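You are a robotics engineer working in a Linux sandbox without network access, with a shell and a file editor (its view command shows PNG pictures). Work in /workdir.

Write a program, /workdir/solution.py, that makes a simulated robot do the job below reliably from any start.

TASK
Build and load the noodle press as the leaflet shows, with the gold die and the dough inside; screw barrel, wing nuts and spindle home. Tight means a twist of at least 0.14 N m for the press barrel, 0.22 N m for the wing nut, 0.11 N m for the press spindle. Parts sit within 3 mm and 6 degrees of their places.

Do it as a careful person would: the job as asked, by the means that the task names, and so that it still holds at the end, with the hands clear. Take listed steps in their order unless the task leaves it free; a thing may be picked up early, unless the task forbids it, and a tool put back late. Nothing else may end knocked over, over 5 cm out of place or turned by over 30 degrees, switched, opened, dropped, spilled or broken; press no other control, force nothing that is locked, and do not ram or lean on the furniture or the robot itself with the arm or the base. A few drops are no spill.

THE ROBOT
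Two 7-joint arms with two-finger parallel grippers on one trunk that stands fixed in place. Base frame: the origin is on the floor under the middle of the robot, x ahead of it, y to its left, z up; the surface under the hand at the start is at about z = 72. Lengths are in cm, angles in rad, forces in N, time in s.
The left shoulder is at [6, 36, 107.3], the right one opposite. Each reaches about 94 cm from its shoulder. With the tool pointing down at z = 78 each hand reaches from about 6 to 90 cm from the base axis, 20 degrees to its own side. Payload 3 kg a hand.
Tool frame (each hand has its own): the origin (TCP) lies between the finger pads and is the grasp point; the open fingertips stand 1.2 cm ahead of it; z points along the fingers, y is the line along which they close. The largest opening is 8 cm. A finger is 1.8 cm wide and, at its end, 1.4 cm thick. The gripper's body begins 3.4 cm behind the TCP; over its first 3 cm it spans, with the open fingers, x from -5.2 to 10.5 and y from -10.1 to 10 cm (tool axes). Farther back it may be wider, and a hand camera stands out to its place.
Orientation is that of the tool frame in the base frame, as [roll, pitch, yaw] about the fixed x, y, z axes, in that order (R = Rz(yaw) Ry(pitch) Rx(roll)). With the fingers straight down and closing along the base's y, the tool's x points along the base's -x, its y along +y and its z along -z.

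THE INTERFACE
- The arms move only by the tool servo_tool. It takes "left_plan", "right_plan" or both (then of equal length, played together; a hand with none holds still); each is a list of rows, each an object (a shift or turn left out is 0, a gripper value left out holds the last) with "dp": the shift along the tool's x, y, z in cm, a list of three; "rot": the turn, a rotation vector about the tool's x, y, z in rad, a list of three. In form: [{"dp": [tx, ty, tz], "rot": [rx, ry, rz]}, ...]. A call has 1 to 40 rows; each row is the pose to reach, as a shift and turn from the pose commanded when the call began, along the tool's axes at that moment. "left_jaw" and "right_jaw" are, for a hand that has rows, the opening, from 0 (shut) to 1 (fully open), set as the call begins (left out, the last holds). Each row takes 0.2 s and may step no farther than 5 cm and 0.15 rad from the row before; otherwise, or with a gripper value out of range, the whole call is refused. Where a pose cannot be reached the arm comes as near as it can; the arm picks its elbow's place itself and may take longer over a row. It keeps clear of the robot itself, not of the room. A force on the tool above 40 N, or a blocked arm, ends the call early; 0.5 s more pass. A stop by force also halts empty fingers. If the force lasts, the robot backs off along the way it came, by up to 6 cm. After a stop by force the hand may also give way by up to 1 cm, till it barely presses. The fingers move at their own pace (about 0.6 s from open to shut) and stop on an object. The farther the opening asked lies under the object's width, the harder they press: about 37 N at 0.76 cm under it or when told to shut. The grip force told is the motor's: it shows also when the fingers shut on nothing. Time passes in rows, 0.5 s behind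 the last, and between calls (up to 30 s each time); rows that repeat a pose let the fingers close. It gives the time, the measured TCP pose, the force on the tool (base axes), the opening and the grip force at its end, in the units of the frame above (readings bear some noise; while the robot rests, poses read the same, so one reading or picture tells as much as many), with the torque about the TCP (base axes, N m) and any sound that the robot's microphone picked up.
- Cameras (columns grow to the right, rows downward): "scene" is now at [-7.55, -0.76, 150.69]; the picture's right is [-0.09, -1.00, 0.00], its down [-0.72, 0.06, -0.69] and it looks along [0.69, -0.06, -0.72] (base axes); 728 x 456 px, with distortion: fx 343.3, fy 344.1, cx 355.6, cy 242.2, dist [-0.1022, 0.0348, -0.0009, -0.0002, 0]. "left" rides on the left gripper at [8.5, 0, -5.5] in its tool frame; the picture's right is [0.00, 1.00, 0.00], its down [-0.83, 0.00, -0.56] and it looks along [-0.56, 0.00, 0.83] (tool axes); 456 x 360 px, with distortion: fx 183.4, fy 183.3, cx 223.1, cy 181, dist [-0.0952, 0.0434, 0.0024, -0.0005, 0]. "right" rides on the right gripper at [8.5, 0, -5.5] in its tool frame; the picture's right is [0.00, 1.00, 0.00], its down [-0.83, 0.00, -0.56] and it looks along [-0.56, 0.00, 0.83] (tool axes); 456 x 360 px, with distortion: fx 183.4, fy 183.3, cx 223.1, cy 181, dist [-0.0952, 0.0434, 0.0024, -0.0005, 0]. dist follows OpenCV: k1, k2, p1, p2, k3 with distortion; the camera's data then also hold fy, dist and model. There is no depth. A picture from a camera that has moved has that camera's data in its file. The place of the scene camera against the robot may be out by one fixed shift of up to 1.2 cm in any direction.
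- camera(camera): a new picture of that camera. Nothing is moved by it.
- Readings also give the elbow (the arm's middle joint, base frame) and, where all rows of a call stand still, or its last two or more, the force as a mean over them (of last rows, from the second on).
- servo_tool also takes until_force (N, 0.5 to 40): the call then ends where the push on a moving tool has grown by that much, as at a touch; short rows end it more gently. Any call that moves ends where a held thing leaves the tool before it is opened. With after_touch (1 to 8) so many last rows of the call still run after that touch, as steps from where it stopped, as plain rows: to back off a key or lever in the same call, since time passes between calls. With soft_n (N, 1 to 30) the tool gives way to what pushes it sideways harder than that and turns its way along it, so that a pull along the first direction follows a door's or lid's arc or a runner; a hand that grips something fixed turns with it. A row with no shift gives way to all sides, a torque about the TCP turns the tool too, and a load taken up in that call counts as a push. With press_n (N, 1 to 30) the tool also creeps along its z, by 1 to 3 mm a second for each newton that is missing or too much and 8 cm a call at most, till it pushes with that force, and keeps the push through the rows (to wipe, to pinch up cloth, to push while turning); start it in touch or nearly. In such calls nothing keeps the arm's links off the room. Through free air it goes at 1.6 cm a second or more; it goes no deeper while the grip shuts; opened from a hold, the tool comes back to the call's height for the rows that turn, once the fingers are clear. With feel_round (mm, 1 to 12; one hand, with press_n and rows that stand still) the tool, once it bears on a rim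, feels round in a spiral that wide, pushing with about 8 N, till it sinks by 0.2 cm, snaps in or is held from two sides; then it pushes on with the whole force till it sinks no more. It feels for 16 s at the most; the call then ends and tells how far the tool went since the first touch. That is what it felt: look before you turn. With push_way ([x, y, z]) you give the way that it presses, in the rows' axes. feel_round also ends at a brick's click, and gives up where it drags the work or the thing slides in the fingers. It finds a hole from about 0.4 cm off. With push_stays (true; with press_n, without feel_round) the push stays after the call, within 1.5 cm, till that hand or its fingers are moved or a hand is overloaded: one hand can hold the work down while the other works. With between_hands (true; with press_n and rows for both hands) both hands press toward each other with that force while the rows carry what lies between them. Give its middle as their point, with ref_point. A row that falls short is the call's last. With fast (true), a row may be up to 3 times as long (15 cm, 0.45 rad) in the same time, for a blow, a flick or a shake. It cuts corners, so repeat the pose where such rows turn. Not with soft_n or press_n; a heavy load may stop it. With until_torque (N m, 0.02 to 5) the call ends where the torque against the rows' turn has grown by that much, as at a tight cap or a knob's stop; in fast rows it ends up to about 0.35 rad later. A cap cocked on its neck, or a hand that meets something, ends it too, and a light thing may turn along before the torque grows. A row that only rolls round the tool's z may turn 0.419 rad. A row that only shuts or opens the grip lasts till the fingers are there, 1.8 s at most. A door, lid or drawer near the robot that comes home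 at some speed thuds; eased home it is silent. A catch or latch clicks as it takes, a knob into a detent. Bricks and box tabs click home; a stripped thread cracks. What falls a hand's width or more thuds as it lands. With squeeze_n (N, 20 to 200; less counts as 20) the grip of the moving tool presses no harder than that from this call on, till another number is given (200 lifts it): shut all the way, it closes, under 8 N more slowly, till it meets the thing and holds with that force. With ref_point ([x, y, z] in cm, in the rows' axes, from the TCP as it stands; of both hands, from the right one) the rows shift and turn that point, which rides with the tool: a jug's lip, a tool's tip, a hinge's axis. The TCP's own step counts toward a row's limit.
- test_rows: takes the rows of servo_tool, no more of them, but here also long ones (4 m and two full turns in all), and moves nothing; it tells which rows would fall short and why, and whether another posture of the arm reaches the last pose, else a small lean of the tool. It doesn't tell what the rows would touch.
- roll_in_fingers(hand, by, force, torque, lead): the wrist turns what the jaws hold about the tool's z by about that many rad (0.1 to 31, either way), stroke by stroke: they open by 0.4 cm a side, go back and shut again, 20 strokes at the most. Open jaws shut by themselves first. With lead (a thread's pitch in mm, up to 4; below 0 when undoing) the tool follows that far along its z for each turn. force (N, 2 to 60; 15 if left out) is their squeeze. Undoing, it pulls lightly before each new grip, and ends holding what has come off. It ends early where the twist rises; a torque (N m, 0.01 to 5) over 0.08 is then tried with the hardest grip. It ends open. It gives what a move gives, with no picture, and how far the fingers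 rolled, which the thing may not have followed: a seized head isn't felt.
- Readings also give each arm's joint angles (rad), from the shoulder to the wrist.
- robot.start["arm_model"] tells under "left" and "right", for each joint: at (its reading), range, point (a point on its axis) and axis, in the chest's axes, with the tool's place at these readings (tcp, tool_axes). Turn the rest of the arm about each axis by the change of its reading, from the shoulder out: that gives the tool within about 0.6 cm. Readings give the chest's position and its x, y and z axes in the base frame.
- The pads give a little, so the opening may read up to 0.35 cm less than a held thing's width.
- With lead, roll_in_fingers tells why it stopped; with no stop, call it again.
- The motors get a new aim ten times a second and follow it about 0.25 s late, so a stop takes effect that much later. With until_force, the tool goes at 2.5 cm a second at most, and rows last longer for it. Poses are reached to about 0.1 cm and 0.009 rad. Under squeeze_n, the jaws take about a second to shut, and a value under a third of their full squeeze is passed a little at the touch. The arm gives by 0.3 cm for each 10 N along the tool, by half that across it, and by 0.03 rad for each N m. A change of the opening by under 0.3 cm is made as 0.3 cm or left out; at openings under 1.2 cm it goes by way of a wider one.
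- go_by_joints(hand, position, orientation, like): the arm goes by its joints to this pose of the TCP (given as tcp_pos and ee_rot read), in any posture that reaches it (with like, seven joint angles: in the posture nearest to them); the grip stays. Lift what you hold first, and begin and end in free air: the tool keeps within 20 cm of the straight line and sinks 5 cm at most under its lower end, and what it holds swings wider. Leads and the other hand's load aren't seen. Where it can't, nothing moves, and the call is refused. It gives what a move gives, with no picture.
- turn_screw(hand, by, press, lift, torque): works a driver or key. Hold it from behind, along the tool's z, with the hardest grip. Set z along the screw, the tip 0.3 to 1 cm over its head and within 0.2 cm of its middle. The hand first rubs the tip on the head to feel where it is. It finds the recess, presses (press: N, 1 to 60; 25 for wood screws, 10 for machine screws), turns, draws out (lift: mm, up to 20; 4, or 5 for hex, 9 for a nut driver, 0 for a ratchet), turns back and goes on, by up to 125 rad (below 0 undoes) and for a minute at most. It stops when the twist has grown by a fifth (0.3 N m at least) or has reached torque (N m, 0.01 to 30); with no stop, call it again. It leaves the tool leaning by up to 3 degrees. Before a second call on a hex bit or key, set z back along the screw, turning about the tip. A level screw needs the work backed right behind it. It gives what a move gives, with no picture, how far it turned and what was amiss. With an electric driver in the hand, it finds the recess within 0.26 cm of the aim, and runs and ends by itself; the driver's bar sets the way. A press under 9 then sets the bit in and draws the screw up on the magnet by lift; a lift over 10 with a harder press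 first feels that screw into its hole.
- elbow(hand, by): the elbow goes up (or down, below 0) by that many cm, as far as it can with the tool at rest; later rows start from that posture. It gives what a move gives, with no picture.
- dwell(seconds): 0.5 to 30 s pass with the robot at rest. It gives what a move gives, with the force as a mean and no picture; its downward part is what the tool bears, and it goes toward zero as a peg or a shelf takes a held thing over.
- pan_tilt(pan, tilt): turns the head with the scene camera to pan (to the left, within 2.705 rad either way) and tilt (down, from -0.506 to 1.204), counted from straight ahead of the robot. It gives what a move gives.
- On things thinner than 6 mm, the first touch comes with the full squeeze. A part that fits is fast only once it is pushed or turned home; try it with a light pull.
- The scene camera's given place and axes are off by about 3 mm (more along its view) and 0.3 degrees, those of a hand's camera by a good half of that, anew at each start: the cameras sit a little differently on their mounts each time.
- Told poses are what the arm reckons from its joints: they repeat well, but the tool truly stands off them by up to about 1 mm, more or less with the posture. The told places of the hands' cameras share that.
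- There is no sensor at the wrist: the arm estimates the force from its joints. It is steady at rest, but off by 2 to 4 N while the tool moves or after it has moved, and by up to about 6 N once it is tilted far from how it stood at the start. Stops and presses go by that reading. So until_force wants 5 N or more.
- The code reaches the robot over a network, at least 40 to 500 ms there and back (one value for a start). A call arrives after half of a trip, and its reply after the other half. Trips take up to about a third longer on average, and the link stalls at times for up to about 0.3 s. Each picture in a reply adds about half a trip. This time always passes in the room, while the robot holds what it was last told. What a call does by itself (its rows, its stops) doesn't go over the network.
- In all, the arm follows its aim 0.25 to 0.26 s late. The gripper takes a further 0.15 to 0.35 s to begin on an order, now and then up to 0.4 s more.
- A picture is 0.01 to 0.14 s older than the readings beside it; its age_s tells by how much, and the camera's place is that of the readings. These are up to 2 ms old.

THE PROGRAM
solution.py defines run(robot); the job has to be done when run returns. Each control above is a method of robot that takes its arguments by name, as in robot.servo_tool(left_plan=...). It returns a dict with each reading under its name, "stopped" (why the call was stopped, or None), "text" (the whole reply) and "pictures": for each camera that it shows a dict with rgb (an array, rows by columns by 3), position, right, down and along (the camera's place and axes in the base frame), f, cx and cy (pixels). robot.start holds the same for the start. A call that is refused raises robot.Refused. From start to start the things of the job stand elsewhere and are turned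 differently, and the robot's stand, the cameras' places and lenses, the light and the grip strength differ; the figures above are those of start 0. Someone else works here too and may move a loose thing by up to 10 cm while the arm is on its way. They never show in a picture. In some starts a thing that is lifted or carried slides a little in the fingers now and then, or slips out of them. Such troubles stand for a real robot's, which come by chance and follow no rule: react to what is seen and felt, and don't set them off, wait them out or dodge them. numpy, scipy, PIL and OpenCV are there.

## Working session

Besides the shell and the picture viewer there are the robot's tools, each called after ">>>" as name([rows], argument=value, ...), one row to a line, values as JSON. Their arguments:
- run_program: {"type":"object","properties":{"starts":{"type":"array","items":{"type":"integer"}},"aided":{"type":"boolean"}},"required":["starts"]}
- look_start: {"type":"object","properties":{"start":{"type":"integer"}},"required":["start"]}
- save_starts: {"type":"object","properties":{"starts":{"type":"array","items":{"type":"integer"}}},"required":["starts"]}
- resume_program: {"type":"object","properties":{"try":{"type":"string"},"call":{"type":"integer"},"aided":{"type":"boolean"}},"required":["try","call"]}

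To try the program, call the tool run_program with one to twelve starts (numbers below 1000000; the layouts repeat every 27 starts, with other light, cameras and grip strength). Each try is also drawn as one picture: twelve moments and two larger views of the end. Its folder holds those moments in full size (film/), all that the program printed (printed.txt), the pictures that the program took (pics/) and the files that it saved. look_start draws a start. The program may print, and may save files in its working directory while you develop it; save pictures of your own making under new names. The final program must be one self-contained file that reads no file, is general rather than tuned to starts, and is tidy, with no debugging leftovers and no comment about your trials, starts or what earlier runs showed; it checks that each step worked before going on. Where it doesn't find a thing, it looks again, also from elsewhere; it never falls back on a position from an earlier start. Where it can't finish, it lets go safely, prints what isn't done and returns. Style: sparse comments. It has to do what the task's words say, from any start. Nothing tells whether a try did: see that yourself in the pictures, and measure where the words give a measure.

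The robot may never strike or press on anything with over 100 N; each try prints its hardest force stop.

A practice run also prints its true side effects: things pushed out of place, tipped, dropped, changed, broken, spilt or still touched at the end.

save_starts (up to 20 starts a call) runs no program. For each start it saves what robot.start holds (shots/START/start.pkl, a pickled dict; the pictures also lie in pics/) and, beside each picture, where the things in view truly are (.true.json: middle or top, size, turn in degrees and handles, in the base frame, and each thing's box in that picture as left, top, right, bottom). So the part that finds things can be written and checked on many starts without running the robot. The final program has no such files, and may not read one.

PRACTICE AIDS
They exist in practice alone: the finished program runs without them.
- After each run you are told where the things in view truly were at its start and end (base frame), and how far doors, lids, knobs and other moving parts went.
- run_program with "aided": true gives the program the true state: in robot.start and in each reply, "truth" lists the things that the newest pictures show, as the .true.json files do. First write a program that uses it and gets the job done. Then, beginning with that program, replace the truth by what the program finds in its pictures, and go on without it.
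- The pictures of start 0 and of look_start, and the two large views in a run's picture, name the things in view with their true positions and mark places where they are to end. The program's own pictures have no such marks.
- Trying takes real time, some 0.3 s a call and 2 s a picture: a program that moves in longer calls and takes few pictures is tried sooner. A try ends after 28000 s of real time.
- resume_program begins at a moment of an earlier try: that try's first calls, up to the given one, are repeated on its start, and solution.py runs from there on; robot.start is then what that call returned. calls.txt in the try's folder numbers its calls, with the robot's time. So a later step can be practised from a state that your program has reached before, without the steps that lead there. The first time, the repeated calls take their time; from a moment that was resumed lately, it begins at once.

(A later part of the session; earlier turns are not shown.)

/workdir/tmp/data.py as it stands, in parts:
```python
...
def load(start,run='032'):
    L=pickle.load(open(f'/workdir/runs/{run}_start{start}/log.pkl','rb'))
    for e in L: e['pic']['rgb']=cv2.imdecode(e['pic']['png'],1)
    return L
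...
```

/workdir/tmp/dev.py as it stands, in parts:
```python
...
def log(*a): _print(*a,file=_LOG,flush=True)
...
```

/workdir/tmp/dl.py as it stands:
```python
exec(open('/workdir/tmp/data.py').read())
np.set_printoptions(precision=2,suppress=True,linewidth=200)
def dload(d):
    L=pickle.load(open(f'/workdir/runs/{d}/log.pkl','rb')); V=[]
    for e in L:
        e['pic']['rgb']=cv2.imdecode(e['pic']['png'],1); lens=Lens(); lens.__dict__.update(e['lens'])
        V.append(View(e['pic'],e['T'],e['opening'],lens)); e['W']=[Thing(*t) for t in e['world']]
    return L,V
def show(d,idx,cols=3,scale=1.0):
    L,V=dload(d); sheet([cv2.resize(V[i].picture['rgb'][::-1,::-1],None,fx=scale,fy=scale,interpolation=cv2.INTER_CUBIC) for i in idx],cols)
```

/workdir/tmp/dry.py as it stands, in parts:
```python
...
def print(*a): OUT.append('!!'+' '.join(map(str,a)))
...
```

```bash
cd /workdir && sed -n 150,153p runs/040_start7/log.txt | cut -c1-200; sed -n 170,182p runs/040_start7/log.txt | cut -c1-200; echo; sed -n 356,364p runs/039_start8/log.txt | cut -c1-200; echo; grep -h -B2 -A1 "lower yoke" runs/040_start*/log.txt runs/039_start*/log.txt| grep "held\|stand\|lower\|felt" | cut -c1-150
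```

```text
 561 #297 v63 stand stand 0.66 [ 76.43 -10.61  72.63] t0 y-91.0 ERR [-0.17 -0.01] t0 y-91 226.58
 565 #299 v63 lower piston 0.26 [ 76.44 -10.63  86.16] t0 [3.8, -0.9, 4.8]
 568 #302 v64 stand stand 0.65 [ 76.45 -10.65  72.58] t0 y-91.1 ERR [-0.15 -0.05] t0 y-91 227.95
 568 #302 v64 seated piston 0.56 [ 76.4  -10.55  85.98] t1 ERR [-0.1  -0.05 -0.22] t10 [-0.05  0.1   0.08]
 604 #325 v70 held yoke 0.85 [ 76.5  -10.61  93.55] t0 y-91.2 ERR [-0.   -0.01  0.05] t0 y89 95.46 [ 0.01 -0.04 -0.04] 0.95
 604 #325 v70 stand stand 0.39 [ 76.45 -10.68  72.6 ] t0 y-92.5 ERR [-0.65 -0.38] t0 y-88 22.95
 608 #329 v70 lower yoke 2.71 [ 76.5  -10.66  91.51] t0 y-92.4 [2.1, 1.4, 1.8]
   > stop: stopped in row 3 (right hand): it sank and bears again, or is held from two sides; the commanded pose is now the measured one
 615 #330 v70 felt yoke 1.84 [ 76.6  -10.17  90.64] t4 y-92.6 [0.14 0.57 1.84] [3.0, 2.0, 0.1]
 616 #331 v70 lower yoke 1.82 [ 76.61 -10.16  90.62] t3 y-92.6 [1.8, -0.5, 1.9]
   > stop: stopped in row 3 (right hand): it sank and bears again, or is held from two sides; the commanded pose is now the measured one
 637 #332 v70 felt yoke -0.50 [ 76.01 -10.26  88.3 ] t4 y-97.0 [-0.59 -0.1  -0.5 ] [2.7, 0.8, 2.5]
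 639 #335 v71 stand stand 0.78 [ 77.13 -10.3   72.65] t0 y-87.9 ERR [0.03 0.  ] t0 y-88 110.25
 639 #335 v71 seated yoke 0.32 [ 76.82 -10.42  88.65] t3 y-88.9 ERR [ 0.82 -0.22  0.65] t8 y83 [-0.32 -0.12 -0.15]
 644 #339 v73 stand stand 0.66 [ 77.12 -10.3   72.61] t0 y-88.0 ERR [0.02 0.  ] t0 y-88 144.83
 644 #339 v73 seated yoke 0.35 [ 76.84 -10.52  89.03] t1 y-88.6 ERR [ 0.84 -0.32  1.03] t8 y83 [-0.28 -0.23  0.23]
 644 #340 v74 lost yoke 0.62 [69.92 -9.55 74.52] t0 y-93.6 ERR [ -6.08   0.65 -13.48] t8 y83 [np.float64(0.623993967389104), np.float64(0.5649271136896087), np.float64(0.5754263857253274)]

1860 #670 v169 grip yoke 2.99 26.80 [-0.05 -0.05 -0.  ]
1865 #673 v170 held yoke 0.79 [76.56 -2.07 93.57] t0 y-102.8 ERR [-0.14  0.03 -0.13] t180 y78 94.07 [ 0.05  0.05 -0.03] 0.92
1865 #673 v170 stand stand 0.00 [76.63 -2.07 72.6 ] t0 y-102.4 ERR [1.93 0.43] t0 y82 0.00
1874 #677 v170 lower yoke -0.20 [76.63 -2.06 88.6 ] t1 y-102.5 [2.0, 0.3, -0.8]
1878 #680 v171 stand stand 0.25 [76.16 -1.88 72.58] t0 y-101.0 ERR [1.46 0.62] t0 y82 115.54
1878 #680 v171 seated yoke 0.06 [75.67 -2.17 88.72] t2 y-102.4 ERR [-8.93  1.83 15.52] t180 y63 [-0.49 -0.29 -0.08]
1884 #684 v173 stand stand 0.26 [75.62 -1.14 72.6 ] t0 y-99.5 ERR [0.92 1.36] t0 y82 176.93
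1884 #684 v173 seated yoke -0.08 [76.33 -1.05 88.89] t1 y-102.8 ERR [-8.27  2.95 15.69] t180 y63 [0.71 0.09 0.09]
1884 #685 v174 lost yoke 0.43 [82.7  -5.29 75.16] t95 y-117.6 ERR [-1.9  -1.29  1.96] t180 y63 [np.float64(0.42807857871113864), np.float64(-0.004343672151871286), np.float64(-0.0030091730944347417)]

 545 #278 v48 held yoke 0.79 [77.4  -2.95 93.45] t0 y-94.3 ERR [-0.   -0.05  0.05] t0 y86 92.79 [ 0.03 -0.02  0.05] 0.86
 545 #278 v48 stand stand 0.00 [77.41 -2.94 72.6 ] t0 y-94.5 ERR [-0.09 -0.04] t0 y86 0.00
 551 #280 v48 lower yoke -0.07 [77.43 -2.94 88.73] t0 y-94.4 [-1.8, -1.0, 3.2]
 554 #283 v49 stand stand 0.81 [77.47 -2.94 72.66] t0 y-94.4 ERR [-0.03 -0.04] t0 y86 117.37
 536 #275 v46 held yoke 0.80 [76.86 -9.66 93.61] t1 y-99.2 ERR [-0.04  0.14  0.11] t1 y-99 94.09 [ 0.1  -0.02 -0.06] 0.88
 536 #275 v46 stand stand 0.93 [77.09 -9.8  72.61] t0 y-99.1 ERR [-0.01  0.1 ] t0 y81 25.73
 545 #279 v46 lower yoke 0.11 [77.12 -9.8  88.91] t0 y-99.0 [-0.2, 0.7, 0.5]
 548 #282 v47 stand stand 0.78 [77.13 -9.79 72.68] t0 y-99.3 ERR [0.03 0.11] t0 y81 115.05
 399 #196 v41 held yoke 0.85 [76.03 -2.68 93.68] t0 y-102.4 ERR [ 0.03  0.02 -0.02] t0 y-102 90.84 [-0.    0.02 -0.14] 1.01
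 399 #196 v41 stand stand 0.88 [76.05 -2.61 72.64] t0 y-102.5 ERR [-0.05  0.09] t0 y77 82.28
 406 #200 v41 lower yoke 0.81 [76.06 -2.65 89.61] t0 y-102.4 [-0.2, -0.1, -0.8]
   > stop: stopped in row 3 (left hand): it sank and bears again, or is held from two sides; the commanded pose is now the measured one
 410 #227 v46 held yoke 0.80 [75.99 -1.4  93.6 ] t0 y85.8 ERR [-0.01  0.   -0.1 ] t0 y-94 90.39 [-0.05  0.01 -0.01] 1.02
 410 #227 v46 stand stand 0.87 [76.2  -1.14 72.63] t0 y-94.1 ERR [0.   0.16] t0 y-94 92.79
 416 #230 v46 lower yoke -0.05 [76.25 -1.18 88.76] t0 y85.7 [-1.3, 0.9, 4.2]
 419 #233 v47 stand stand 0.81 [76.18 -1.12 72.66] t0 y-94.3 ERR [-0.02  0.18] t0 y-94 130.68
 429 #196 v41 held yoke 0.80 [77.43 -3.03 93.45] t0 y-90.0 ERR [ 0.03 -0.03 -0.05] t0 y-90 96.24 [-0.15 -0.   -0.07] 0.92
 429 #196 v41 stand stand 0.00 [77.48 -3.1  72.6 ] t0 y-90.1 ERR [-0.02 -0.1 ] t0 y-90 0.00
 435 #200 v41 lower yoke 2.47 [77.45 -3.03 91.27] t0 y-90.2 [0.9, 2.1, -2.2]
   > stop: stopped in row 3 (right hand): it sank and bears again, or is held from two sides; the commanded pose is now the measured one
 831 #313 v76 held yoke 0.79 [ 76.04 -10.1   93.36] t0 y-90.4 ERR [-0.06  0.    0.06] t0 y90 92.54 [-0.04  0.06  0.01] 0.93
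 831 #313 v76 stand stand 0.00 [ 75.99 -10.09  72.6 ] t0 y-90.3 ERR [-0.01  0.01] t0 y90 0.00
 840 #317 v76 lower yoke 0.01 [ 75.98 -10.07  88.81] t0 y-90.1 [-1.3, -1.1, 2.8]
 843 #320 v77 stand stand 0.80 [ 76.   -10.08  72.67] t0 y-90.4 ERR [0.   0.02] t0 y90 119.42
 477 #254 v45 held yoke 0.80 [77.65 -2.91 93.67] t0 y82.7 ERR [ 0.15 -0.01  0.07] t0 y-97 90.21 [-0.09 -0.01 -0.09] 0.82
 477 #254 v45 stand stand 0.87 [77.54 -2.94 72.63] t0 y-97.0 ERR [ 0.04 -0.04] t0 y83 87.50
 484 #258 v45 lower yoke 0.04 [77.56 -2.93 88.86] t1 y83.1 [1.8, -0.6, 3.1]
 488 #261 v46 stand stand 0.82 [77.58 -2.97 72.65] t0 y-97.3 ERR [ 0.08 -0.07] t0 y83 130.24
 525 #269 v52 held yoke 0.82 [ 77.43 -11.02  93.57] t0 y-85.2 ERR [ 0.03 -0.02 -0.03] t0 y-85 94.04 [0.05 0.   0.05] 1.03
 525 #269 v52 stand stand 0.97 [ 77.43 -10.85  72.6 ] t0 y-85.0 ERR [0.03 0.05] t0 y-85 22.75
 534 #273 v52 lower yoke -0.08 [ 77.41 -10.86  88.72] t0 y-84.7 [-1.7, -0.6, 3.2]
 537 #276 v53 stand stand 0.83 [ 77.44 -10.82  72.63] t0 y-85.1 ERR [0.04 0.08] t0 y-85 117.64
 654 #308 v48 held yoke 0.80 [77.37 -2.86 93.57] t0 y82.2 ERR [-0.13  0.04 -0.13] t0 y-98 99.89 [-0.04 -0.02 -0.04] 0.93
 654 #308 v48 stand stand 0.00 [77.43 -2.95 72.6 ] t0 y-97.7 ERR [-0.07  0.05] t0 y82 0.00
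 663 #312 v48 lower yoke 0.01 [77.44 -3.01 88.81] t0 y82.3 [0.0, -0.1, 0.0]
 666 #315 v49 stand stand 0.81 [77.39 -2.94 72.62] t0 y-97.7 ERR [-0.11  0.06] t0 y82 108.02
 537 #269 v57 held yoke 0.83 [75.09 -5.77 93.64] t0 y-104.6 ERR [-0.01 -0.07  0.14] t0 y75 94.61 [ 0.02  0.   -0.06] 0.93
 537 #269 v57 stand stand 0.00 [75.21 -5.82 72.6 ] t0 y-104.3 ERR [ 0.01 -0.02] t0 y76 0.00
 545 #273 v57 lower yoke 0.11 [75.23 -5.87 88.91] t0 y-104.2 [1.3, -0.1, -1.5]
 548 #276 v58 stand stand 0.78 [75.24 -5.76 72.69] t0 y-104.3 ERR [0.04 0.04] t0 y76 115.84
 604 #325 v70 held yoke 0.85 [ 76.5  -10.61  93.55] t0 y-91.2 ERR [-0.   -0.01  0.05] t0 y89 95.46 [ 0.01 -0.04 -0.04] 0.95
 604 #325 v70 stand stand 0.39 [ 76.45 -10.68  72.6 ] t0 y-92.5 ERR [-0.65 -0.38] t0 y-88 22.95
 608 #329 v70 lower yoke 2.71 [ 76.5  -10.66  91.51] t0 y-92.4 [2.1, 1.4, 1.8]
   > stop: stopped in row 3 (right hand): it sank and bears again, or is held from two sides; the commanded pose is now the measured one
 615 #330 v70 felt yoke 1.84 [ 76.6  -10.17  90.64] t4 y-92.6 [0.14 0.57 1.84] [3.0, 2.0, 0.1]
 616 #331 v70 lower yoke 1.82 [ 76.61 -10.16  90.62] t3 y-92.6 [1.8, -0.5, 1.9]
   > stop: stopped in row 3 (right hand): it sank and bears again, or is held from two sides; the commanded pose is now the measured one
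 780 #349 v73 held yoke 0.79 [76.74 -2.1  93.71] t0 y-93.3 ERR [-0.06 -0.    0.01] t0 y87 90.18 [-0.03  0.06 -0.04] 0.94
 780 #349 v73 stand stand 0.85 [76.67 -2.14 72.64] t0 y-93.4 ERR [-0.13  0.16] t0 y-93 87.04
 788 #353 v73 lower yoke 1.26 [76.69 -2.23 90.07] t0 y-93.2 [5.7, -3.5, 0.3]
   > stop: stopped in row 3 (left hand): it sank and bears again, or is held from two sides; the commanded pose is now the measured one
 589 #331 v69 held yoke 0.85 [77.   -6.31 93.48] t0 y95.0 ERR [-0.   -0.01 -0.02] t0 y95 91.74 [-0.02 -0.   -0.03] 1.04
 589 #331 v69 stand stand 0.00 [76.91 -6.28 72.6 ] t0 y-85.0 ERR [0.01 0.02] t0 y95 0.00
 596 #334 v69 lower yoke 0.01 [76.96 -6.32 88.81] t0 y95.1 [-0.7, 0.9, 0.5]
 598 #337 v70 stand stand 0.84 [77.01 -6.36 72.65] t0 y-85.1 ERR [ 0.11 -0.06] t0 y95 117.28
 663 #254 v59 held yoke 0.77 [77.28 -3.16 93.56] t1 y-94.7 ERR [-0.12  0.04 -0.04] t0 y-95 91.63 [ 0.01  0.06 -0.  ] 0.85
 663 #254 v59 stand stand 0.96 [77.34 -3.28 72.6 ] t0 y-94.7 ERR [-0.06 -0.18] t0 y85 25.92
 670 #257 v59 lower yoke 0.94 [77.3  -3.19 89.74] t0 y-94.7 [2.2, 2.2, -2.7]
   > stop: stopped in row 3 (right hand): it sank and bears again, or is held from two sides; the commanded pose is now the measured one
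 506 #241 v42 held yoke 0.86 [75.58 -5.47 93.59] t1 y-78.5 ERR [-0.02  0.03 -0.11] t0 y-79 90.31 [-0.02 -0.01 -0.04] 0.98
 506 #241 v42 stand stand 0.85 [75.58 -5.2  72.63] t0 y-78.1 ERR [-0.02  0.2 ] t0 y102 93.12
 510 #243 v42 lower yoke 2.64 [75.63 -5.16 91.43] t0 y-78.0 [0.8, -1.7, 1.0]
   > stop: stopped in row 3 (left hand): it sank and bears again, or is held from two sides; the commanded pose is now the measured one
 637 #328 v53 held yoke 0.81 [77.43 -9.39 93.65] t0 y-97.2 ERR [0.03 0.11 0.15] t0 y-97 105.54 [ 0.01  0.01 -0.1 ] 0.88
 637 #328 v53 stand stand 0.93 [77.6  -9.55 72.61] t0 y-96.8 ERR [0.1  0.05] t0 y83 25.49
 643 #332 v53 lower yoke 2.74 [77.61 -9.54 91.54] t0 y-96.6 [-0.7, -0.9, 0.2]
   > stop: stopped in row 3 (right hand): it sank and bears again, or is held from two sides; the commanded pose is now the measured one
 532 #279 v64 held yoke 0.78 [76.89 -9.42 93.52] t0 y81.1 ERR [-0.01 -0.02  0.12] t0 y81 92.83 [-0.03  0.08 -0.04] 0.88
 532 #279 v64 stand stand 0.00 [77.03 -9.51 72.6 ] t0 y-98.9 ERR [-0.07 -0.11] t0 y81 0.00
 539 #282 v64 lower yoke 0.08 [77.06 -9.48 88.88] t0 y81.3 [1.1, -0.8, 4.8]
 542 #285 v65 stand stand 0.79 [77.02 -9.49 72.71] t0 y-99.1 ERR [-0.08 -0.09] t0 y81 118.05
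 642 #299 v78 held yoke 0.84 [76.23 -2.8  93.63] t0 y-102.4 ERR [0.03 0.   0.03] t0 y-102 92.59 [-0.08 -0.03  0.02] 1.01
 642 #299 v78 stand stand 0.88 [76.15 -2.64 72.64] t0 y-102.5 ERR [-0.05  0.16] t0 y78 85.57
 647 #303 v78 lower yoke 2.54 [76.12 -2.71 91.34] t0 y-102.3 [-0.4, -2.0, -1.4]
 670 #304 v78 felt yoke -0.11 [76.06 -2.81 88.7 ] t0 y-102.8 [-0.08 -0.18 -0.11] [4.0, -5.6, 5.7]
 671 #305 v78 lower yoke -0.11 [76.06 -2.8  88.7 ] t0 y-102.8 [2.9, -7.8, 8.2]
 674 #308 v79 stand stand 0.83 [76.16 -2.64 72.64] t0 y-102.5 ERR [-0.04  0.16] t0 y78 131.99
 475 #258 v57 held yoke 0.84 [74.91 -1.74 93.57] t0 y-110.3 ERR [-0.09 -0.04 -0.03] t0 y-110 93.54 [-0.01 -0.02  0.05] 1.12
 475 #258 v57 stand stand 0.97 [74.85 -1.82 72.6 ] t0 y-110.2 ERR [-0.05  0.08] t0 y70 25.47
 481 #260 v57 lower yoke -0.08 [74.84 -1.81 88.72] t0 y-110.3 [0.6, 0.1, 4.7]
 485 #263 v58 stand stand 0.79 [74.85 -1.8  72.62] t0 y-110.5 ERR [-0.05  0.1 ] t0 y70 116.09
 696 #322 v64 held yoke 0.84 [76.07 -6.51 93.49] t0 y92.0 ERR [ 0.07 -0.01 -0.01] t0 y92 99.25 [ 0.05  0.02 -0.03] 1.00
 696 #322 v64 stand stand 0.00 [76.08 -6.52 72.6 ] t0 y-88.0 ERR [ 0.08 -0.02] t0 y92 0.00
 705 #326 v64 lower yoke -0.02 [76.05 -6.55 88.78] t0 y91.9 [0.1, -1.7, 3.0]
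 708 #329 v65 stand stand 0.84 [76.13 -6.52 72.63] t0 y-87.9 ERR [ 0.13 -0.02] t0 y92 117.80
 451 #245 v42 held yoke 0.81 [77.38 -2.78 93.75] t1 y82.2 ERR [0.08 0.02 0.05] t0 y-98 90.58 [-0.1   0.03 -0.02] 0.83
 451 #245 v42 stand stand 0.86 [77.47 -3.01 72.63] t0 y-97.7 ERR [ 0.07 -0.01] t0 y82 90.62
 458 #247 v42 lower yoke 0.01 [77.54 -3.07 88.82] t0 y82.2 [-1.3, -1.0, 0.8]
 461 #250 v43 stand stand 0.81 [77.49 -3.01 72.65] t0 y-97.7 ERR [ 0.09 -0.01] t0 y82 128.54
 394 #194 v41 held yoke 0.78 [77.27 -2.95 93.62] t0 y-97.6 ERR [-0.13  0.05 -0.08] t0 y83 94.62 [-0.02  0.04 -0.08] 0.88
 394 #194 v41 stand stand 0.00 [77.37 -2.98 72.6 ] t0 y-97.5 ERR [-0.03  0.12] t0 y82 0.00
 401 #197 v41 lower yoke -0.02 [77.42 -2.99 88.78] t0 y-97.5 [-0.9, -1.4, 4.5]
 404 #200 v42 stand stand 0.78 [77.34 -3.08 72.66] t0 y-97.7 ERR [-0.06  0.02] t0 y82 120.25
 581 #303 v61 held yoke 0.82 [75.67 -7.27 93.55] t0 y-83.6 ERR [-0.03  0.03 -0.05] t0 y-84 94.54 [0.01 0.04 0.01] 1.09
 581 #303 v61 stand stand 0.00 [75.62 -7.19 72.6 ] t0 y-83.3 ERR [-0.08 -0.09] t0 y-83 0.00
 588 #307 v61 lower yoke -0.08 [75.65 -7.15 88.72] t0 y-83.6 [-1.1, 1.0, 2.2]
 591 #310 v62 stand stand 0.81 [75.68 -7.09 72.61] t0 y-83.3 ERR [-0.02  0.01] t0 y-83 118.35
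1865 #673 v170 held yoke 0.79 [76.56 -2.07 93.57] t0 y-102.8 ERR [-0.14  0.03 -0.13] t180 y78 94.07 [ 0.05  0.05 -0.03] 0.92
1865 #673 v170 stand stand 0.00 [76.63 -2.07 72.6 ] t0 y-102.4 ERR [1.93 0.43] t0 y82 0.00
1874 #677 v170 lower yoke -0.20 [76.63 -2.06 88.6 ] t1 y-102.5 [2.0, 0.3, -0.8]
1878 #680 v171 stand stand 0.25 [76.16 -1.88 72.58] t0 y-101.0 ERR [1.46 0.62] t0 y82 115.54
```

```bash
cd /workdir && for d in runs/039_start* runs/040_start*; do echo "$d $(grep -h 'seated piston' $d/log.txt | tail -1 | cut -c1-110)"; done; python3 - <<'EOF'
import pickle,glob,numpy as np
for d in sorted(glob.glob('/workdir/runs/040_start*')):
    L=pickle.load(open(d+'/log.pkl','rb'))
    out={}
    for e in L:
        for t in e['truth']:
            if t['name'] in('piston','noodle dough roll','round-hole die','noodle cup','press stand'): out[t['name']]=t
    s=np.array(out['press stand']['centre'])
    print(d[-11:],*['%s %s t%d'%(k[:10],np.round(np.array(t['centre'])-[s[0],s[1],0],2),t.get('tilt',-1)) for k,t in out.items() if k!='press stand'])
EOF
```

```text
runs/039_start1  532 #303 v64 seated piston 0.62 [76.95 -6.27 85.92] t0 ERR [-0.05  0.03  0.02] t0 [0.04 0.01 0.02]
runs/039_start10  604 #229 v54 seated piston 0.55 [77.47 -3.05 85.87] t0 ERR [ 0.07  0.05 -0.03] t0 [ 0.03  0.07 -0.03]
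runs/039_start11  478 #230 v39 seated piston 0.72 [75.61 -5.46 85.94] t0 ERR [ 0.01 -0.06  0.04] t0 [ 0.06 -0.02  0.04]
runs/039_start16  577 #303 v48 seated piston 0.46 [77.54 -9.47 85.89] t1 ERR [ 0.04  0.13 -0.01] t0 [ 0.06 -0.06 -0.01]
runs/039_start17  510 #267 v61 seated piston 0.65 [77.11 -9.49 85.94] t0 ERR [ 0.01 -0.09  0.04] t0 [0.08 0.03 0.04]
runs/039_start19  597 #276 v72 seated piston 0.60 [76.3  -2.79 85.9 ] t0 ERR [0.1  0.01 0.  ] t0 [0.06 0.01 0.  ]
runs/039_start2  450 #247 v54 seated piston 0.68 [74.96 -1.78 85.89] t0 ERR [ 0.06  0.12 -0.01] t0 [ 0.08  0.   -0.01]
runs/039_start21  624 #291 v58 seated piston 0.70 [76.05 -6.43 85.89] t0 ERR [ 0.05 -0.03 -0.01] t0 [-0.03  0.09 -0.01]
runs/039_start25  429 #234 v39 seated piston 0.65 [77.53 -3.08 85.93] t0 ERR [ 0.13 -0.08  0.03] t0 [ 0.06 -0.01  0.03]
runs/039_start33  338 #169 v36 seated piston 0.49 [77.39 -2.96 85.9 ] t0 ERR [-0.01  0.14  0.  ] t0 [0.02 0.02 0.  ]
runs/039_start4  560 #292 v58 seated piston 0.66 [75.65 -7.2  85.93] t0 ERR [-0.15  0.    0.03] t0 [ 0.03 -0.01  0.03]
runs/039_start8  485 #219 v47 seated piston 0.57 [76.64 -2.05 85.86] t0 ERR [-0.06  0.15 -0.04] t0 [ 0.01  0.02 -0.04]
runs/040_start13  475 #243 v40 seated piston 0.54 [77.49 -2.87 85.83] t1 ERR [ 0.09  0.03 -0.07] t0 [ 0.08  0.07 -0.07]
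runs/040_start16  481 #251 v41 seated piston 0.48 [77.03 -9.74 85.89] t1 ERR [-0.07  0.16 -0.01] t0 [ 0.05 -0.12 -0.01]
runs/040_start19  373 #185 v38 seated piston 0.47 [76.15 -2.66 85.84] t1 ERR [ 0.15  0.04 -0.06] t0 [ 0.04  0.07 -0.06]
runs/040_start22  382 #215 v43 seated piston 0.66 [76.1  -1.19 85.83] t0 ERR [-0.1   0.11 -0.07] t0 [-0.06  0.13 -0.07]
runs/040_start23  407 #186 v38 seated piston 0.51 [77.52 -3.04 85.83] t1 ERR [ 0.02 -0.04 -0.07] t0 [ 0.04  0.05 -0.07]
runs/040_start24  810 #303 v73 seated piston 0.47 [76.05 -9.99 85.88] t1 ERR [ 0.05  0.01 -0.02] t0 [ 0.06  0.1  -0.02]
runs/040_start25  457 #244 v42 seated piston 0.71 [77.63 -3.05 85.87] t0 ERR [ 0.13 -0.05 -0.03] t0 [ 0.09 -0.06 -0.03]
runs/040_start26  470 #245 v47 seated piston 0.58 [ 77.48 -10.88  85.85] t0 ERR [ 0.08  0.02 -0.05] t0 [ 0.06 -0.02 -0.05]
runs/040_start3  623 #295 v45 seated piston 0.66 [77.44 -2.92 85.88] t0 ERR [-0.06  0.18 -0.02] t0 [ 0.01  0.03 -0.02]
runs/040_start5  500 #247 v51 seated piston 0.55 [75.37 -5.71 85.93] t1 ERR [ 0.17 -0.01  0.03] t0 [0.16 0.11 0.03]
runs/040_start7  568 #302 v64 seated piston 0.56 [ 76.4  -10.55  85.98] t1 ERR [-0.1  -0.05 -0.22] t10 [-0.05  0.1   0.08]
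runs/040_start8  691 #309 v65 seated piston 0.57 [76.79 -2.15 85.86] t1 ERR [-0.01  0.05 -0.04] t0 [ 0.08  0.03 -0.04]
040_start13 round-hole [ 0.  -0.1 80.7] t0 noodle cup [ 0.   0.1 75.4] t0 noodle dou [ 0.2  0.1 82.8] t0 piston [ 0.   0.1 85.9] t0
040_start16 round-hole [ 0.   0.  80.7] t0 noodle cup [-0.1 -0.1 75.4] t0 noodle dou [ 0.1 -0.1 82.8] t0 piston [ 0.1  0.  85.9] t0
040_start19 round-hole [ 0.   0.1 80.7] t0 noodle cup [ 0.   0.  75.4] t0 noodle dou [ 0.1 -0.1 82.8] t0 piston [ 0.1  0.  85.9] t0
040_start22 round-hole [ 0.   0.  80.7] t0 noodle cup [ 0.   0.1 75.4] t0 noodle dou [ 0.   0.  82.8] t0 piston [ 0.   0.1 85.9] t0
040_start23 round-hole [-0.1  0.  80.7] t0 noodle cup [ 0.2  0.  75.4] t0 noodle dou [ 0.1 -0.1 82.8] t0 piston [ 0.1 -0.1 85.9] t0
040_start24 round-hole [ 0.   0.1 80.7] t0 noodle cup [ 0.   0.  75.4] t0 noodle dou [-0.1  0.2 82.8] t0 piston [ 0.   0.1 85.9] t0
040_start25 round-hole [ 0.1 -0.1 80.7] t0 noodle cup [ 0.  -0.1 75.4] t0 noodle dou [ 0.2  0.  82.8] t180 piston [ 0.  -0.1 85.9] t0
040_start26 round-hole [ 0.   0.  80.7] t0 noodle cup [ 0.1  0.1 75.4] t0 noodle dou [ 0.2  0.1 82.8] t0 piston [ 0.   0.  85.9] t0
/040_start3 round-hole [-0.1  0.  80.7] t0 noodle cup [-0.2  0.1 75.4] t0 noodle dou [ 0.   0.  82.8] t0 piston [ 0.   0.  85.9] t0
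/040_start5 round-hole [ 0.1  0.  80.7] t0 noodle cup [ 0.1  0.1 75.4] t0 noodle dou [-0.1  0.  82.8] t0 piston [ 0.   0.1 85.9] t0
/040_start7 round-hole [ 0.   0.1 80.7] t0 noodle cup [ 0.   0.  75.4] t0 noodle dou [ 0.1  0.1 82.7] t0 piston [ 0.   0.1 85.7] t0
/040_start8 round-hole [ 0.   0.  80.7] t0 noodle cup [ 0.1  0.1 75.4] t0 noodle dou [ 0.   0.2 82.8] t0 piston [ 0.   0.  85.9] t0
```

```bash
cd /workdir && sed -n 136,153p runs/040_start7/log.txt | cut -c1-170; python3 - <<'EOF'
exec(open('/workdir/tmp/dl.py').read())
R=pickle.load(open('/workdir/runs/040_start7/readings.pkl','rb'))
for r in R:
    if 296<=r['call']<=304 and r.get('hand'): print(r['call'],r['hand'],r['opts'],np.array(r['tcp_pos']),np.array(r['ee_rot']),np.array(r['contact_force']),r['opening'],(r['stopped'] or '')[:60])
L,V=dload('040_start7')
for i in range(58,72):
    print(i,L[i]['call'],[(t['name'][:8],t['centre'],t.get('tilt'),t.get('yaw')) for t in L[i]['truth'] if t['name'] in('piston','noodle dough roll','press stand')])
show('040_start7',[63,64],2,1.5)
EOF
```

```text
 527 #273 v57 stand stand 0.65 [ 76.43 -10.58  72.67] t0 y-91.1 ERR [-0.17  0.02] t0 y-91 162.62
 527 #273 v57 bore dough 0.13 7
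== piston at call 273
 530 #275 v58 look piston 0.85 [ 56.49 -19.76  73.79] t11 ERR [-0.11 -0.06 -0.01] t14
 532 #277 v59 both piston 0.87 [ 56.44 -19.75  73.93] t13 ERR [-0.16 -0.05  0.13] t14 0.87 0.92
 532 #277 v59 move piston 1.16 [ 56.44 -19.75  73.93] t13 right hold((0, 0, 0), 1.68, 'seat') [ 62.91 -19.61  75.55]
 538 #280 v59 grip piston 1.68 26.10 [-0.01 -0.03  0.01]
 547 #287 v60 look piston 0.92 [ 62.85 -19.6   74.1 ] t0 ERR [-0.15  0.    0.  ] t0
 549 #289 v61 both piston 0.91 [ 62.88 -19.63  74.1 ] t0 ERR [-0.12 -0.03  0.  ] t0 0.91 0.90
 549 #289 v61 move piston 2.25 [ 62.88 -19.63  74.1 ] t0 right hold((0, 0, 0), 1.68, 'seat') False
 556 #292 v61 grip piston 1.69 25.90 [ 0.11  0.03 -0.01]
 560 #295 v62 held piston 0.47 [ 76.61 -10.73  89.04] t3 ERR [ 0.11 -0.13 -0.06] t1 62.62 [-0.22 -0.03  0.55] 0.90
 560 #295 v62 stand stand 0.67 [ 76.45 -10.66  72.64] t0 y-91.0 ERR [-0.15 -0.06] t0 y-91 219.75
 561 #297 v63 held piston 0.52 [ 76.42 -10.59  89.48] t8 ERR [ 0.12 -0.09 -0.12] t3 61.73 [ 0.06  0.   -0.01] 0.88
 561 #297 v63 stand stand 0.66 [ 76.43 -10.61  72.63] t0 y-91.0 ERR [-0.17 -0.01] t0 y-91 226.58
 565 #299 v63 lower piston 0.26 [ 76.44 -10.63  86.16] t0 [3.8, -0.9, 4.8]
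 568 #302 v64 stand stand 0.65 [ 76.45 -10.65  72.58] t0 y-91.1 ERR [-0.15 -0.05] t0 y-91 227.95
 568 #302 v64 seated piston 0.56 [ 76.4  -10.55  85.98] t1 ERR [-0.1  -0.05 -0.22] t10 [-0.05  0.1   0.08]
296 right {'right_plan': 3} [ 76.28 -10.44  91.5 ] [3.14 0.05 2.46] [ 2.6  0.8 -1.1] 1.69 
298 right {'right_plan': 2} [ 76.12 -10.31  89.92] [3.14 0.18 2.47] [ 2.4 -0.3  1.1] 1.69 
299 right {'until_force': 6.0, 'right_plan': 10} [ 76.08 -10.31  88.13] [-3.14  0.19  2.47] [ 3.8 -0.9  4.8] 1.69 
300 right {'right_plan': 2, 'right_jaw': 0.33499999999999996} [ 76.06 -10.3   88.09] [-3.14  0.19  2.47] [ 2.8 -0.6  3.7] 2.69 
301 right {'right_plan': 3} [ 76.04 -10.32  94.04] [-3.14  0.18  2.47] [-0.1 -0.5 -2.3] 2.69 
303 right {'right_plan': 11, 'right_jaw': 1.0} [65.23  4.13 85.01] [-3.14  0.   -1.38] [ 1.3 -0.2 -0.4] 8.0 
304 right {'hand': 'right', 'by': 30} [65.25  4.13 84.97] [-3.14  0.01 -1.38] [1.2 0.4 0.1] 8.0 
58 275 [('noodle d', [76.4, -10.6, 82.8], 0, -9.0), ('piston', [56.6, -19.7, 73.8], 14, -101.0), ('press st', [76.6, -10.6, 81.7], 0, -91.0)]
59 277 [('noodle d', [76.4, -10.6, 82.8], 0, -9.0), ('piston', [56.6, -19.7, 73.8], 14, -101.0), ('press st', [76.6, -10.6, 81.7], 0, -91.0)]
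60 287 [('noodle d', [76.4, -10.6, 82.8], 0, -9.0), ('piston', [63.0, -19.6, 74.1], 0, -103.0), ('press st', [76.6, -10.6, 81.7], 0, -91.0)]
61 289 [('noodle d', [76.4, -10.6, 82.8], 0, -9.0), ('piston', [63.0, -19.6, 74.1], 0, -103.0), ('press st', [76.6, -10.6, 81.7], 0, -91.0)]
62 295 [('noodle d', [76.4, -10.6, 82.8], 0, -9.0), ('piston', [76.5, -10.6, 89.1], 1, -95.0), ('press st', [76.6, -10.6, 81.7], 0, -91.0)]
63 297 [('noodle d', [76.4, -10.6, 82.8], 0, -9.0), ('piston', [76.3, -10.5, 89.6], 3, -95.0), ('press st', [76.6, -10.6, 81.7], 0, -91.0)]
64 302 [('noodle d', [76.4, -10.6, 82.8], 0, -9.0), ('piston', [76.5, -10.5, 86.2], 10, -95.0), ('press st', [76.6, -10.6, 81.7], 0, -91.0)]
65 305 [('noodle d', [77.2, -10.3, 82.8], 0, 0.0), ('piston', [77.0, -10.1, 86.2], 10, -92.0), ('press st', [77.1, -10.3, 81.7], 0, -88.0)]
66 307 [('noodle d', [77.2, -10.3, 82.8], 0, 0.0), ('piston', [77.0, -10.1, 86.2], 10, -92.0), ('press st', [77.1, -10.3, 81.7], 0, -88.0)]
67 315 [('noodle d', [77.2, -10.3, 82.8], 0, 0.0), ('piston', [77.0, -10.1, 86.2], 10, -92.0), ('press st', [77.1, -10.3, 81.7], 0, -88.0)]
68 317 [('noodle d', [77.2, -10.3, 82.8], 0, 0.0), ('piston', [77.0, -10.1, 86.2], 10, -92.0), ('press st', [77.1, -10.3, 81.7], 0, -88.0)]
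69 319 [('noodle d', [77.2, -10.3, 82.8], 0, 0.0), ('piston', [77.0, -10.1, 86.2], 10, -92.0), ('press st', [77.1, -10.3, 81.7], 0, -88.0)]
70 325 [('noodle d', [77.2, -10.3, 82.8], 0, 0.0), ('piston', [77.0, -10.1, 86.2], 10, -92.0), ('press st', [77.1, -10.3, 81.7], 0, -88.0)]
71 335 [('noodle d', [77.2, -10.3, 82.8], 0, -1.0), ('piston', [77.1, -10.2, 85.9], 0, -92.0), ('press st', [77.1, -10.3, 81.7], 0, -88.0)]
```

View /workdir/tmp/v.png

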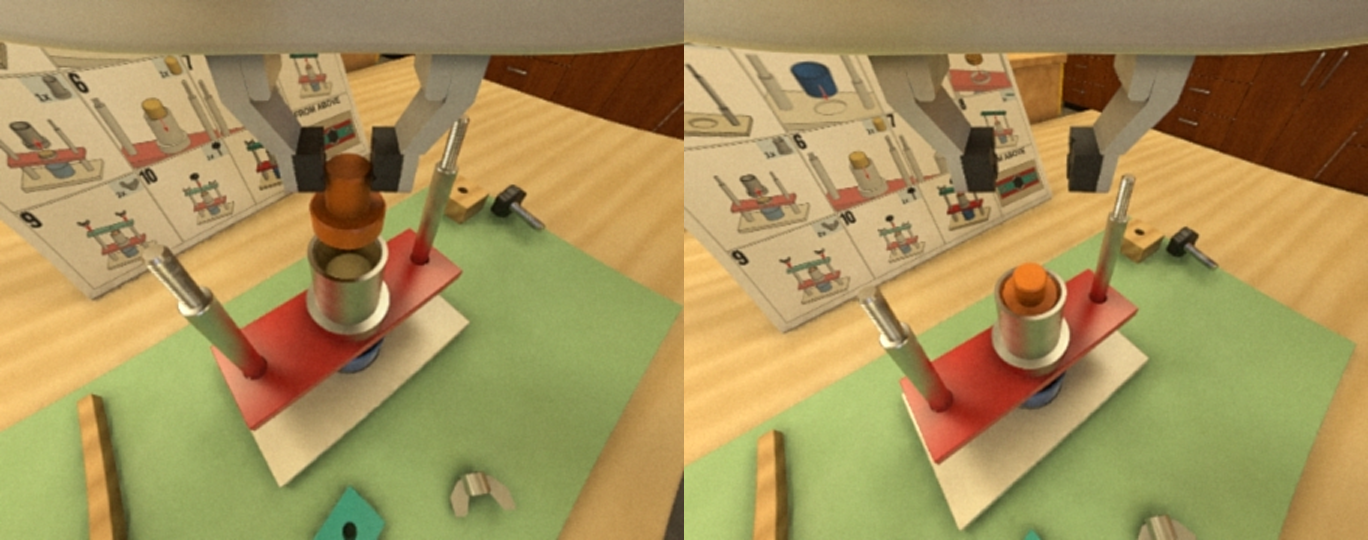

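```bash
cd /workdir && grep -H " held " runs/039_start*/log.txt runs/040_start*/log.txt | python3 -c "
import sys,re
for l in sys.stdin:
    m=re.search(r'held (\w+) ([\d.]+) \[.*?\] t(\d+).*?ERR \[(.*?)\] t(\d+).*\[(.*?)\] ([-\d.]+)\s*$',l)
    if not m: continue
    k,sh,te,err,tt,d,r=m.groups(); d=[float(x) for x in d.split()]; tt=int(tt); tt=min(tt,180-tt)
    if int(te)>=3 or tt>=3 or max(map(abs,d))>0.3: print(l[5:17],k,'share',sh,'est',te,'true',tt,'err',err,'slide',d,r)
"
```

```text
039_start1/l dough share 0.53 est 8 true 0 err  0.12 -0.09 -0.15 slide [-0.15, -0.02, 0.12] 0.16
039_start1/l dough share 0.58 est 6 true 0 err  0.18 -0.13 -0.19 slide [-0.07, 0.01, 0.04] 0.17
039_start1/l dough share 0.58 est 9 true 0 err  0.04 -0.03 -0.09 slide [-0.11, 0.0, 0.07] 0.20
039_start1/l dough share 0.61 est 10 true 0 err  0.05 -0.04 -0.09 slide [-0.02, 0.01, 0.01] 0.22
039_start1/l dough share 0.58 est 4 true 0 err  0.16 -0.07 -0.05 slide [-0.19, 0.02, 0.05] 0.28
039_start1/l dough share 0.60 est 5 true 0 err  0.18 -0.07 -0.07 slide [-0.02, 0.01, 0.02] 0.31
039_start1/l dough share 0.65 est 4 true 0 err  0.04 -0.15 -0.01 slide [-0.13, 0.03, 0.03] 0.60
039_start1/l dough share 0.65 est 0 true 5 err  0.08 -0.07 -0.04 slide [0.01, -0.01, 0.11] 0.39
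039_start1/l piston share 0.65 est 9 true 0 err  0.06 -0.02 -0.06 slide [-0.1, 0.0, 0.07] 0.95
039_start1/l piston share 0.60 est 0 true 9 err  0.1  -0.11 -0.07 slide [-0.03, 0.03, -0.0] 0.93
039_start10/ dough share 0.57 est 5 true 0 err  0.02 -0.18 -0.01 slide [-0.21, 0.01, 0.03] 0.50
039_start10/ dough share 0.47 est 1 true 5 err  0.06 -0.12 -0.04 slide [-0.01, 0.0, 0.18] 0.22
039_start10/ piston share 0.59 est 9 true 0 err  0.05 -0.12 -0.07 slide [-0.09, 0.01, 0.06] 0.93
039_start10/ piston share 0.57 est 0 true 8 err  0.14 -0.13 -0.08 slide [-0.09, 0.03, -0.01] 0.94
039_start10/ spindle share 0.41 est 4 true 0 err  0.29  0.08 -0.03 slide [0.31, 0.08, -0.12] 0.72
039_start11/ dough share 0.51 est 3 true 2 err  0.15 -0.19 -0.04 slide [0.07, -0.0, 0.01] 0.46
039_start16/ dough share 0.40 est 10 true 1 err  0.23  0.17 -0.04 slide [0.09, 0.0, 0.01] 0.28
039_start16/ dough share 0.49 est 9 true 1 err  0.15  0.18 -0.07 slide [-0.11, -0.01, 0.17] 0.38
039_start16/ dough share 0.52 est 0 true 10 err  0.07  0.25 -0.08 slide [-0.08, -0.01, -0.0] 0.33
039_start16/ dough share 0.53 est 1 true 10 err  0.09  0.23 -0.09 slide [-0.0, 0.03, 0.06] 0.34
039_start17/ dough share 0.19 est 7 true 0 err 16.23  6.42 15.48 slide [0.02, 0.0, -0.03] -0.22
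039_start17/ dough share 0.16 est 6 true 0 err 16.21  6.46 15.48 slide [0.05, -0.0, -0.01] -0.25
039_start17/ dough share 0.58 est 10 true 0 err  0.05 -0.27 -0.14 slide [-0.2, -0.01, 0.11] 0.53
039_start17/ dough share 0.53 est 0 true 10 err  0.06 -0.31 -0.13 slide [0.04, -0.05, 0.01] 0.45
039_start17/ piston share 0.63 est 8 true 0 err  0.15 -0.12  0.1  slide [-0.12, -0.05, 0.07] 0.94
039_start17/ piston share 0.60 est 1 true 8 err  0.22 -0.23  0.   slide [-0.02, 0.02, -0.04] 0.93
039_start19/ dough share 0.50 est 7 true 0 err -0.04 -0.19 -0.09 slide [-0.19, -0.02, -0.02] 0.63
039_start19/ dough share 0.57 est 1 true 7 err  0.06 -0.2  -0.02 slide [-0.02, -0.06, 0.07] 0.52
039_start2/l dough share 0.50 est 14 true 13 err  0.21 -0.21 -0.12 slide [-0.12, 0.05, -0.03] 0.45
039_start2/l spindle share 0.47 est 11 true 16 err -0.1   0.21 -0.27 slide [-0.37, 0.04, 0.09] 0.83
039_start21/ dough share 0.56 est 6 true 0 err  0.2   0.24 -0.16 slide [-0.31, -0.03, 0.05] 0.69
039_start21/ dough share 0.62 est 0 true 6 err  0.18  0.11 -0.21 slide [0.03, -0.0, 0.14] 0.46
039_start21/ piston share 0.56 est 8 true 0 err  0.1  -0.07  0.   slide [-0.05, -0.06, 0.07] 0.93
039_start21/ piston share 0.55 est 1 true 8 err  0.11 -0.13 -0.05 slide [-0.02, 0.05, -0.0] 0.91
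039_start21/ yoke share 0.81 est 1 true 1 err  0.06 -0.05 -0.03 slide [-0.03, -0.07, 0.42] 1.00
039_start25/ die share 0.54 est 3 true 0 err  0.19  0.11 -0.15 slide [-0.2, 0.01, 0.41] 0.76
039_start25/ dough share 0.48 est 98 true 90 err  0.04 -0.28 -0.43 slide [-0.45, -0.02, 0.12] 0.65
039_start25/ dough share 0.53 est 7 true 0 err -0.   -0.08  0.01 slide [-0.11, -0.02, 0.04] 0.67
039_start25/ dough share 0.61 est 12 true 7 err  0.07 -0.15  0.06 slide [-0.04, -0.01, 0.1] 0.59
039_start25/ dough share 0.57 est 1 true 5 err  0.12 -0.17 -0.   slide [-0.1, -0.02, -0.08] 0.43
039_start25/ piston share 0.54 est 8 true 0 err  0.24 -0.12 -0.03 slide [-0.13, -0.01, 0.06] 0.91
039_start25/ nut share 0.74 est 1 true 1 err -0.15 -0.25  0.18 slide [0.35, 0.05, 0.1] 0.76
039_start33/ dough share 0.54 est 9 true 0 err  0.06 -0.14 -0.18 slide [-0.19, 0.04, 0.09] 0.54
039_start33/ dough share 0.52 est 0 true 9 err  0.05 -0.   -0.13 slide [0.02, -0.01, 0.09] 0.37
039_start33/ piston share 0.52 est 9 true 1 err  0.03 -0.09 -0.05 slide [-0.24, 0.04, 0.08] 0.94
039_start33/ piston share 0.52 est 1 true 9 err  0.13 -0.07 -0.07 slide [-0.03, 0.02, -0.0] 0.93
039_start33/ spindle share 0.61 est 2 true 3 err  0.04  0.13 -0.02 slide [-0.28, 0.0, 0.07] 0.75
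039_start4/l dough share 0.56 est 4 true 0 err -0.02 -0.22 -0.1  slide [0.01, 0.0, -0.06] 0.36
039_start4/l piston share 0.56 est 9 true 0 err  0.01 -0.08 -0.   slide [-0.11, -0.01, 0.08] 0.90
039_start8/l dough share 0.63 est 4 true 1 err  0.09  0.02 -0.04 slide [0.06, -0.0, 0.15] 0.38
039_start8/l piston share 0.55 est 10 true 0 err  0.07 -0.04 -0.08 slide [-0.13, 0.02, 0.09] 0.88
039_start8/l piston share 0.49 est 1 true 9 err  0.09 -0.13 -0.16 slide [-0.09, 0.01, 0.02] 0.87
040_start13/ dough share 0.55 est 9 true 0 err -0.05 -0.07 -0.13 slide [-0.25, 0.01, 0.12] 0.70
040_start13/ dough share 0.56 est 1 true 9 err -0.01  0.09 -0.13 slide [-0.07, -0.06, 0.06] 0.61
040_start13/ spindle share 0.58 est 4 true 3 err -0.12 -0.12  0.03 slide [-0.27, 0.01, 0.11] 0.86
040_start16/ bridge share 0.74 est 1 true 1 err -0.01  0.11  0.02 slide [-0.07, 0.01, 0.67] 0.90
040_start16/ dough share 0.55 est 4 true 0 err  0.17  0.31 -0.07 slide [-0.19, -0.03, 0.06] 0.55
040_start16/ dough share 0.56 est 1 true 4 err 0.11 0.29 0.01 slide [-0.0, 0.01, 0.03] 0.40
040_start16/ spindle share 0.21 est 6 true 0 err 0.16 0.28 0.   slide [0.17, 0.02, -0.09] 0.50
040_start19/ die share 0.60 est 3 true 0 err -0.08  0.14  0.25 slide [0.17, -0.03, 0.17] 0.66
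040_start19/ dough share 0.52 est 7 true 0 err  0.03 -0.16 -0.05 slide [-0.16, -0.01, 0.03] 0.63
040_start19/ dough share 0.62 est 11 true 7 err  0.05 -0.09  0.11 slide [0.06, -0.03, 0.25] 0.57
040_start22/ dough share 0.57 est 0 true 0 err  0.05 -0.11 -0.07 slide [-0.32, 0.03, 0.08] 0.51
040_start22/ dough share 0.57 est 4 true 1 err  0.13 -0.09 -0.13 slide [-0.03, -0.0, -0.01] 0.30
040_start22/ piston share 0.57 est 8 true 0 err  0.11 -0.06 -0.08 slide [-0.19, 0.0, 0.1] 0.92
040_start22/ piston share 0.53 est 0 true 8 err  0.15 -0.07 -0.09 slide [-0.03, 0.02, 0.03] 0.86
040_start23/ dough share 0.54 est 3 true 0 err  0.1   0.02 -0.08 slide [-0.21, -0.01, 0.07] 0.40
040_start23/ dough share 0.53 est 2 true 3 err  0.14  0.11 -0.14 slide [-0.07, 0.02, 0.04] 0.42
040_start24/ dough share 0.57 est 9 true 0 err  0.19 -0.16 -0.1  slide [-0.18, -0.02, 0.16] 0.24
040_start24/ dough share 0.61 est 1 true 10 err  0.1  -0.18 -0.12 slide [-0.04, -0.01, 0.07] 0.29
040_start25/ dough share 0.45 est 88 true 90 err  0.07 -0.09  0.07 slide [0.13, -0.03, 0.01] 0.68
040_start25/ dough share 0.48 est 8 true 0 err -0.08 -0.26 -0.16 slide [-0.24, -0.05, 0.11] 0.65
040_start25/ dough share 0.55 est 1 true 8 err  0.16 -0.35 -0.25 slide [0.0, -0.04, 0.17] 0.39
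040_start26/ dough share 0.52 est 5 true 7 err -0.17  0.04 -0.24 slide [-0.04, -0.02, -0.03] 0.88
040_start26/ dough share 0.64 est 9 true 0 err  0.01 -0.15 -0.13 slide [-0.13, -0.0, 0.1] 0.39
040_start26/ dough share 0.55 est 0 true 9 err  0.01 -0.1  -0.11 slide [-0.04, -0.01, 0.09] 0.26
040_start3/l dough share 0.50 est 8 true 0 err  0.08 -0.02 -0.2  slide [-0.17, 0.05, 0.22] 0.31
040_start3/l dough share 0.55 est 1 true 8 err  0.04 -0.01 -0.27 slide [-0.03, -0.0, 0.07] 0.42
040_start3/l piston share 0.52 est 9 true 0 err  0.04  0.06 -0.11 slide [-0.19, 0.06, 0.1] 0.93
040_start3/l piston share 0.57 est 0 true 8 err  0.12 -0.07 -0.14 slide [-0.05, -0.01, 0.05] 0.94
040_start5/l dough share 0.56 est 7 true 0 err  0.07 -0.15 -0.07 slide [-0.1, -0.04, 0.0] 0.32
040_start5/l dough share 0.60 est 2 true 7 err  0.09 -0.22 -0.07 slide [-0.06, -0.02, 0.01] 0.48
040_start5/l piston share 0.50 est 9 true 0 err 0.19 0.04 0.04 slide [-0.11, -0.02, -0.04] 0.84
040_start7/l dough share 0.56 est 7 true 0 err -0.06 -0.19  0.01 slide [-0.15, -0.05, 0.0] 0.70
040_start7/l dough share 0.55 est 1 true 7 err  0.01 -0.11  0.02 slide [0.04, 0.01, 0.09] 0.41
040_start7/l piston share 0.47 est 3 true 1 err  0.11 -0.13 -0.06 slide [-0.22, -0.03, 0.55] 0.90
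040_start7/l piston share 0.52 est 8 true 3 err  0.12 -0.09 -0.12 slide [0.06, 0.0, -0.01] 0.88
040_start8/l dough share 0.49 est 10 true 0 err  0.01 -0.1  -0.23 slide [-0.28, 0.02, 0.1] 0.50
040_start8/l dough share 0.55 est 0 true 10 err  0.04 -0.11 -0.27 slide [0.03, 0.04, 0.15] 0.47
040_start8/l piston share 0.49 est 3 true 0 err  0.26 -0.33 -0.32 slide [-0.54, 0.0, 0.36] 0.93
040_start8/l piston share 0.48 est 1 true 3 err  0.19 -0.32 -0.24 slide [0.04, 0.01, -0.06] 0.90
040_start8/l piston share 0.48 est 1 true 4 err  0.16 -0.25 -0.23 slide [0.08, 0.03, -0.06] 0.91
040_start8/l nut share 0.58 est 0 true 1 err -0.03 -0.08  0.02 slide [-0.09, -0.01, 0.5] 0.81
```

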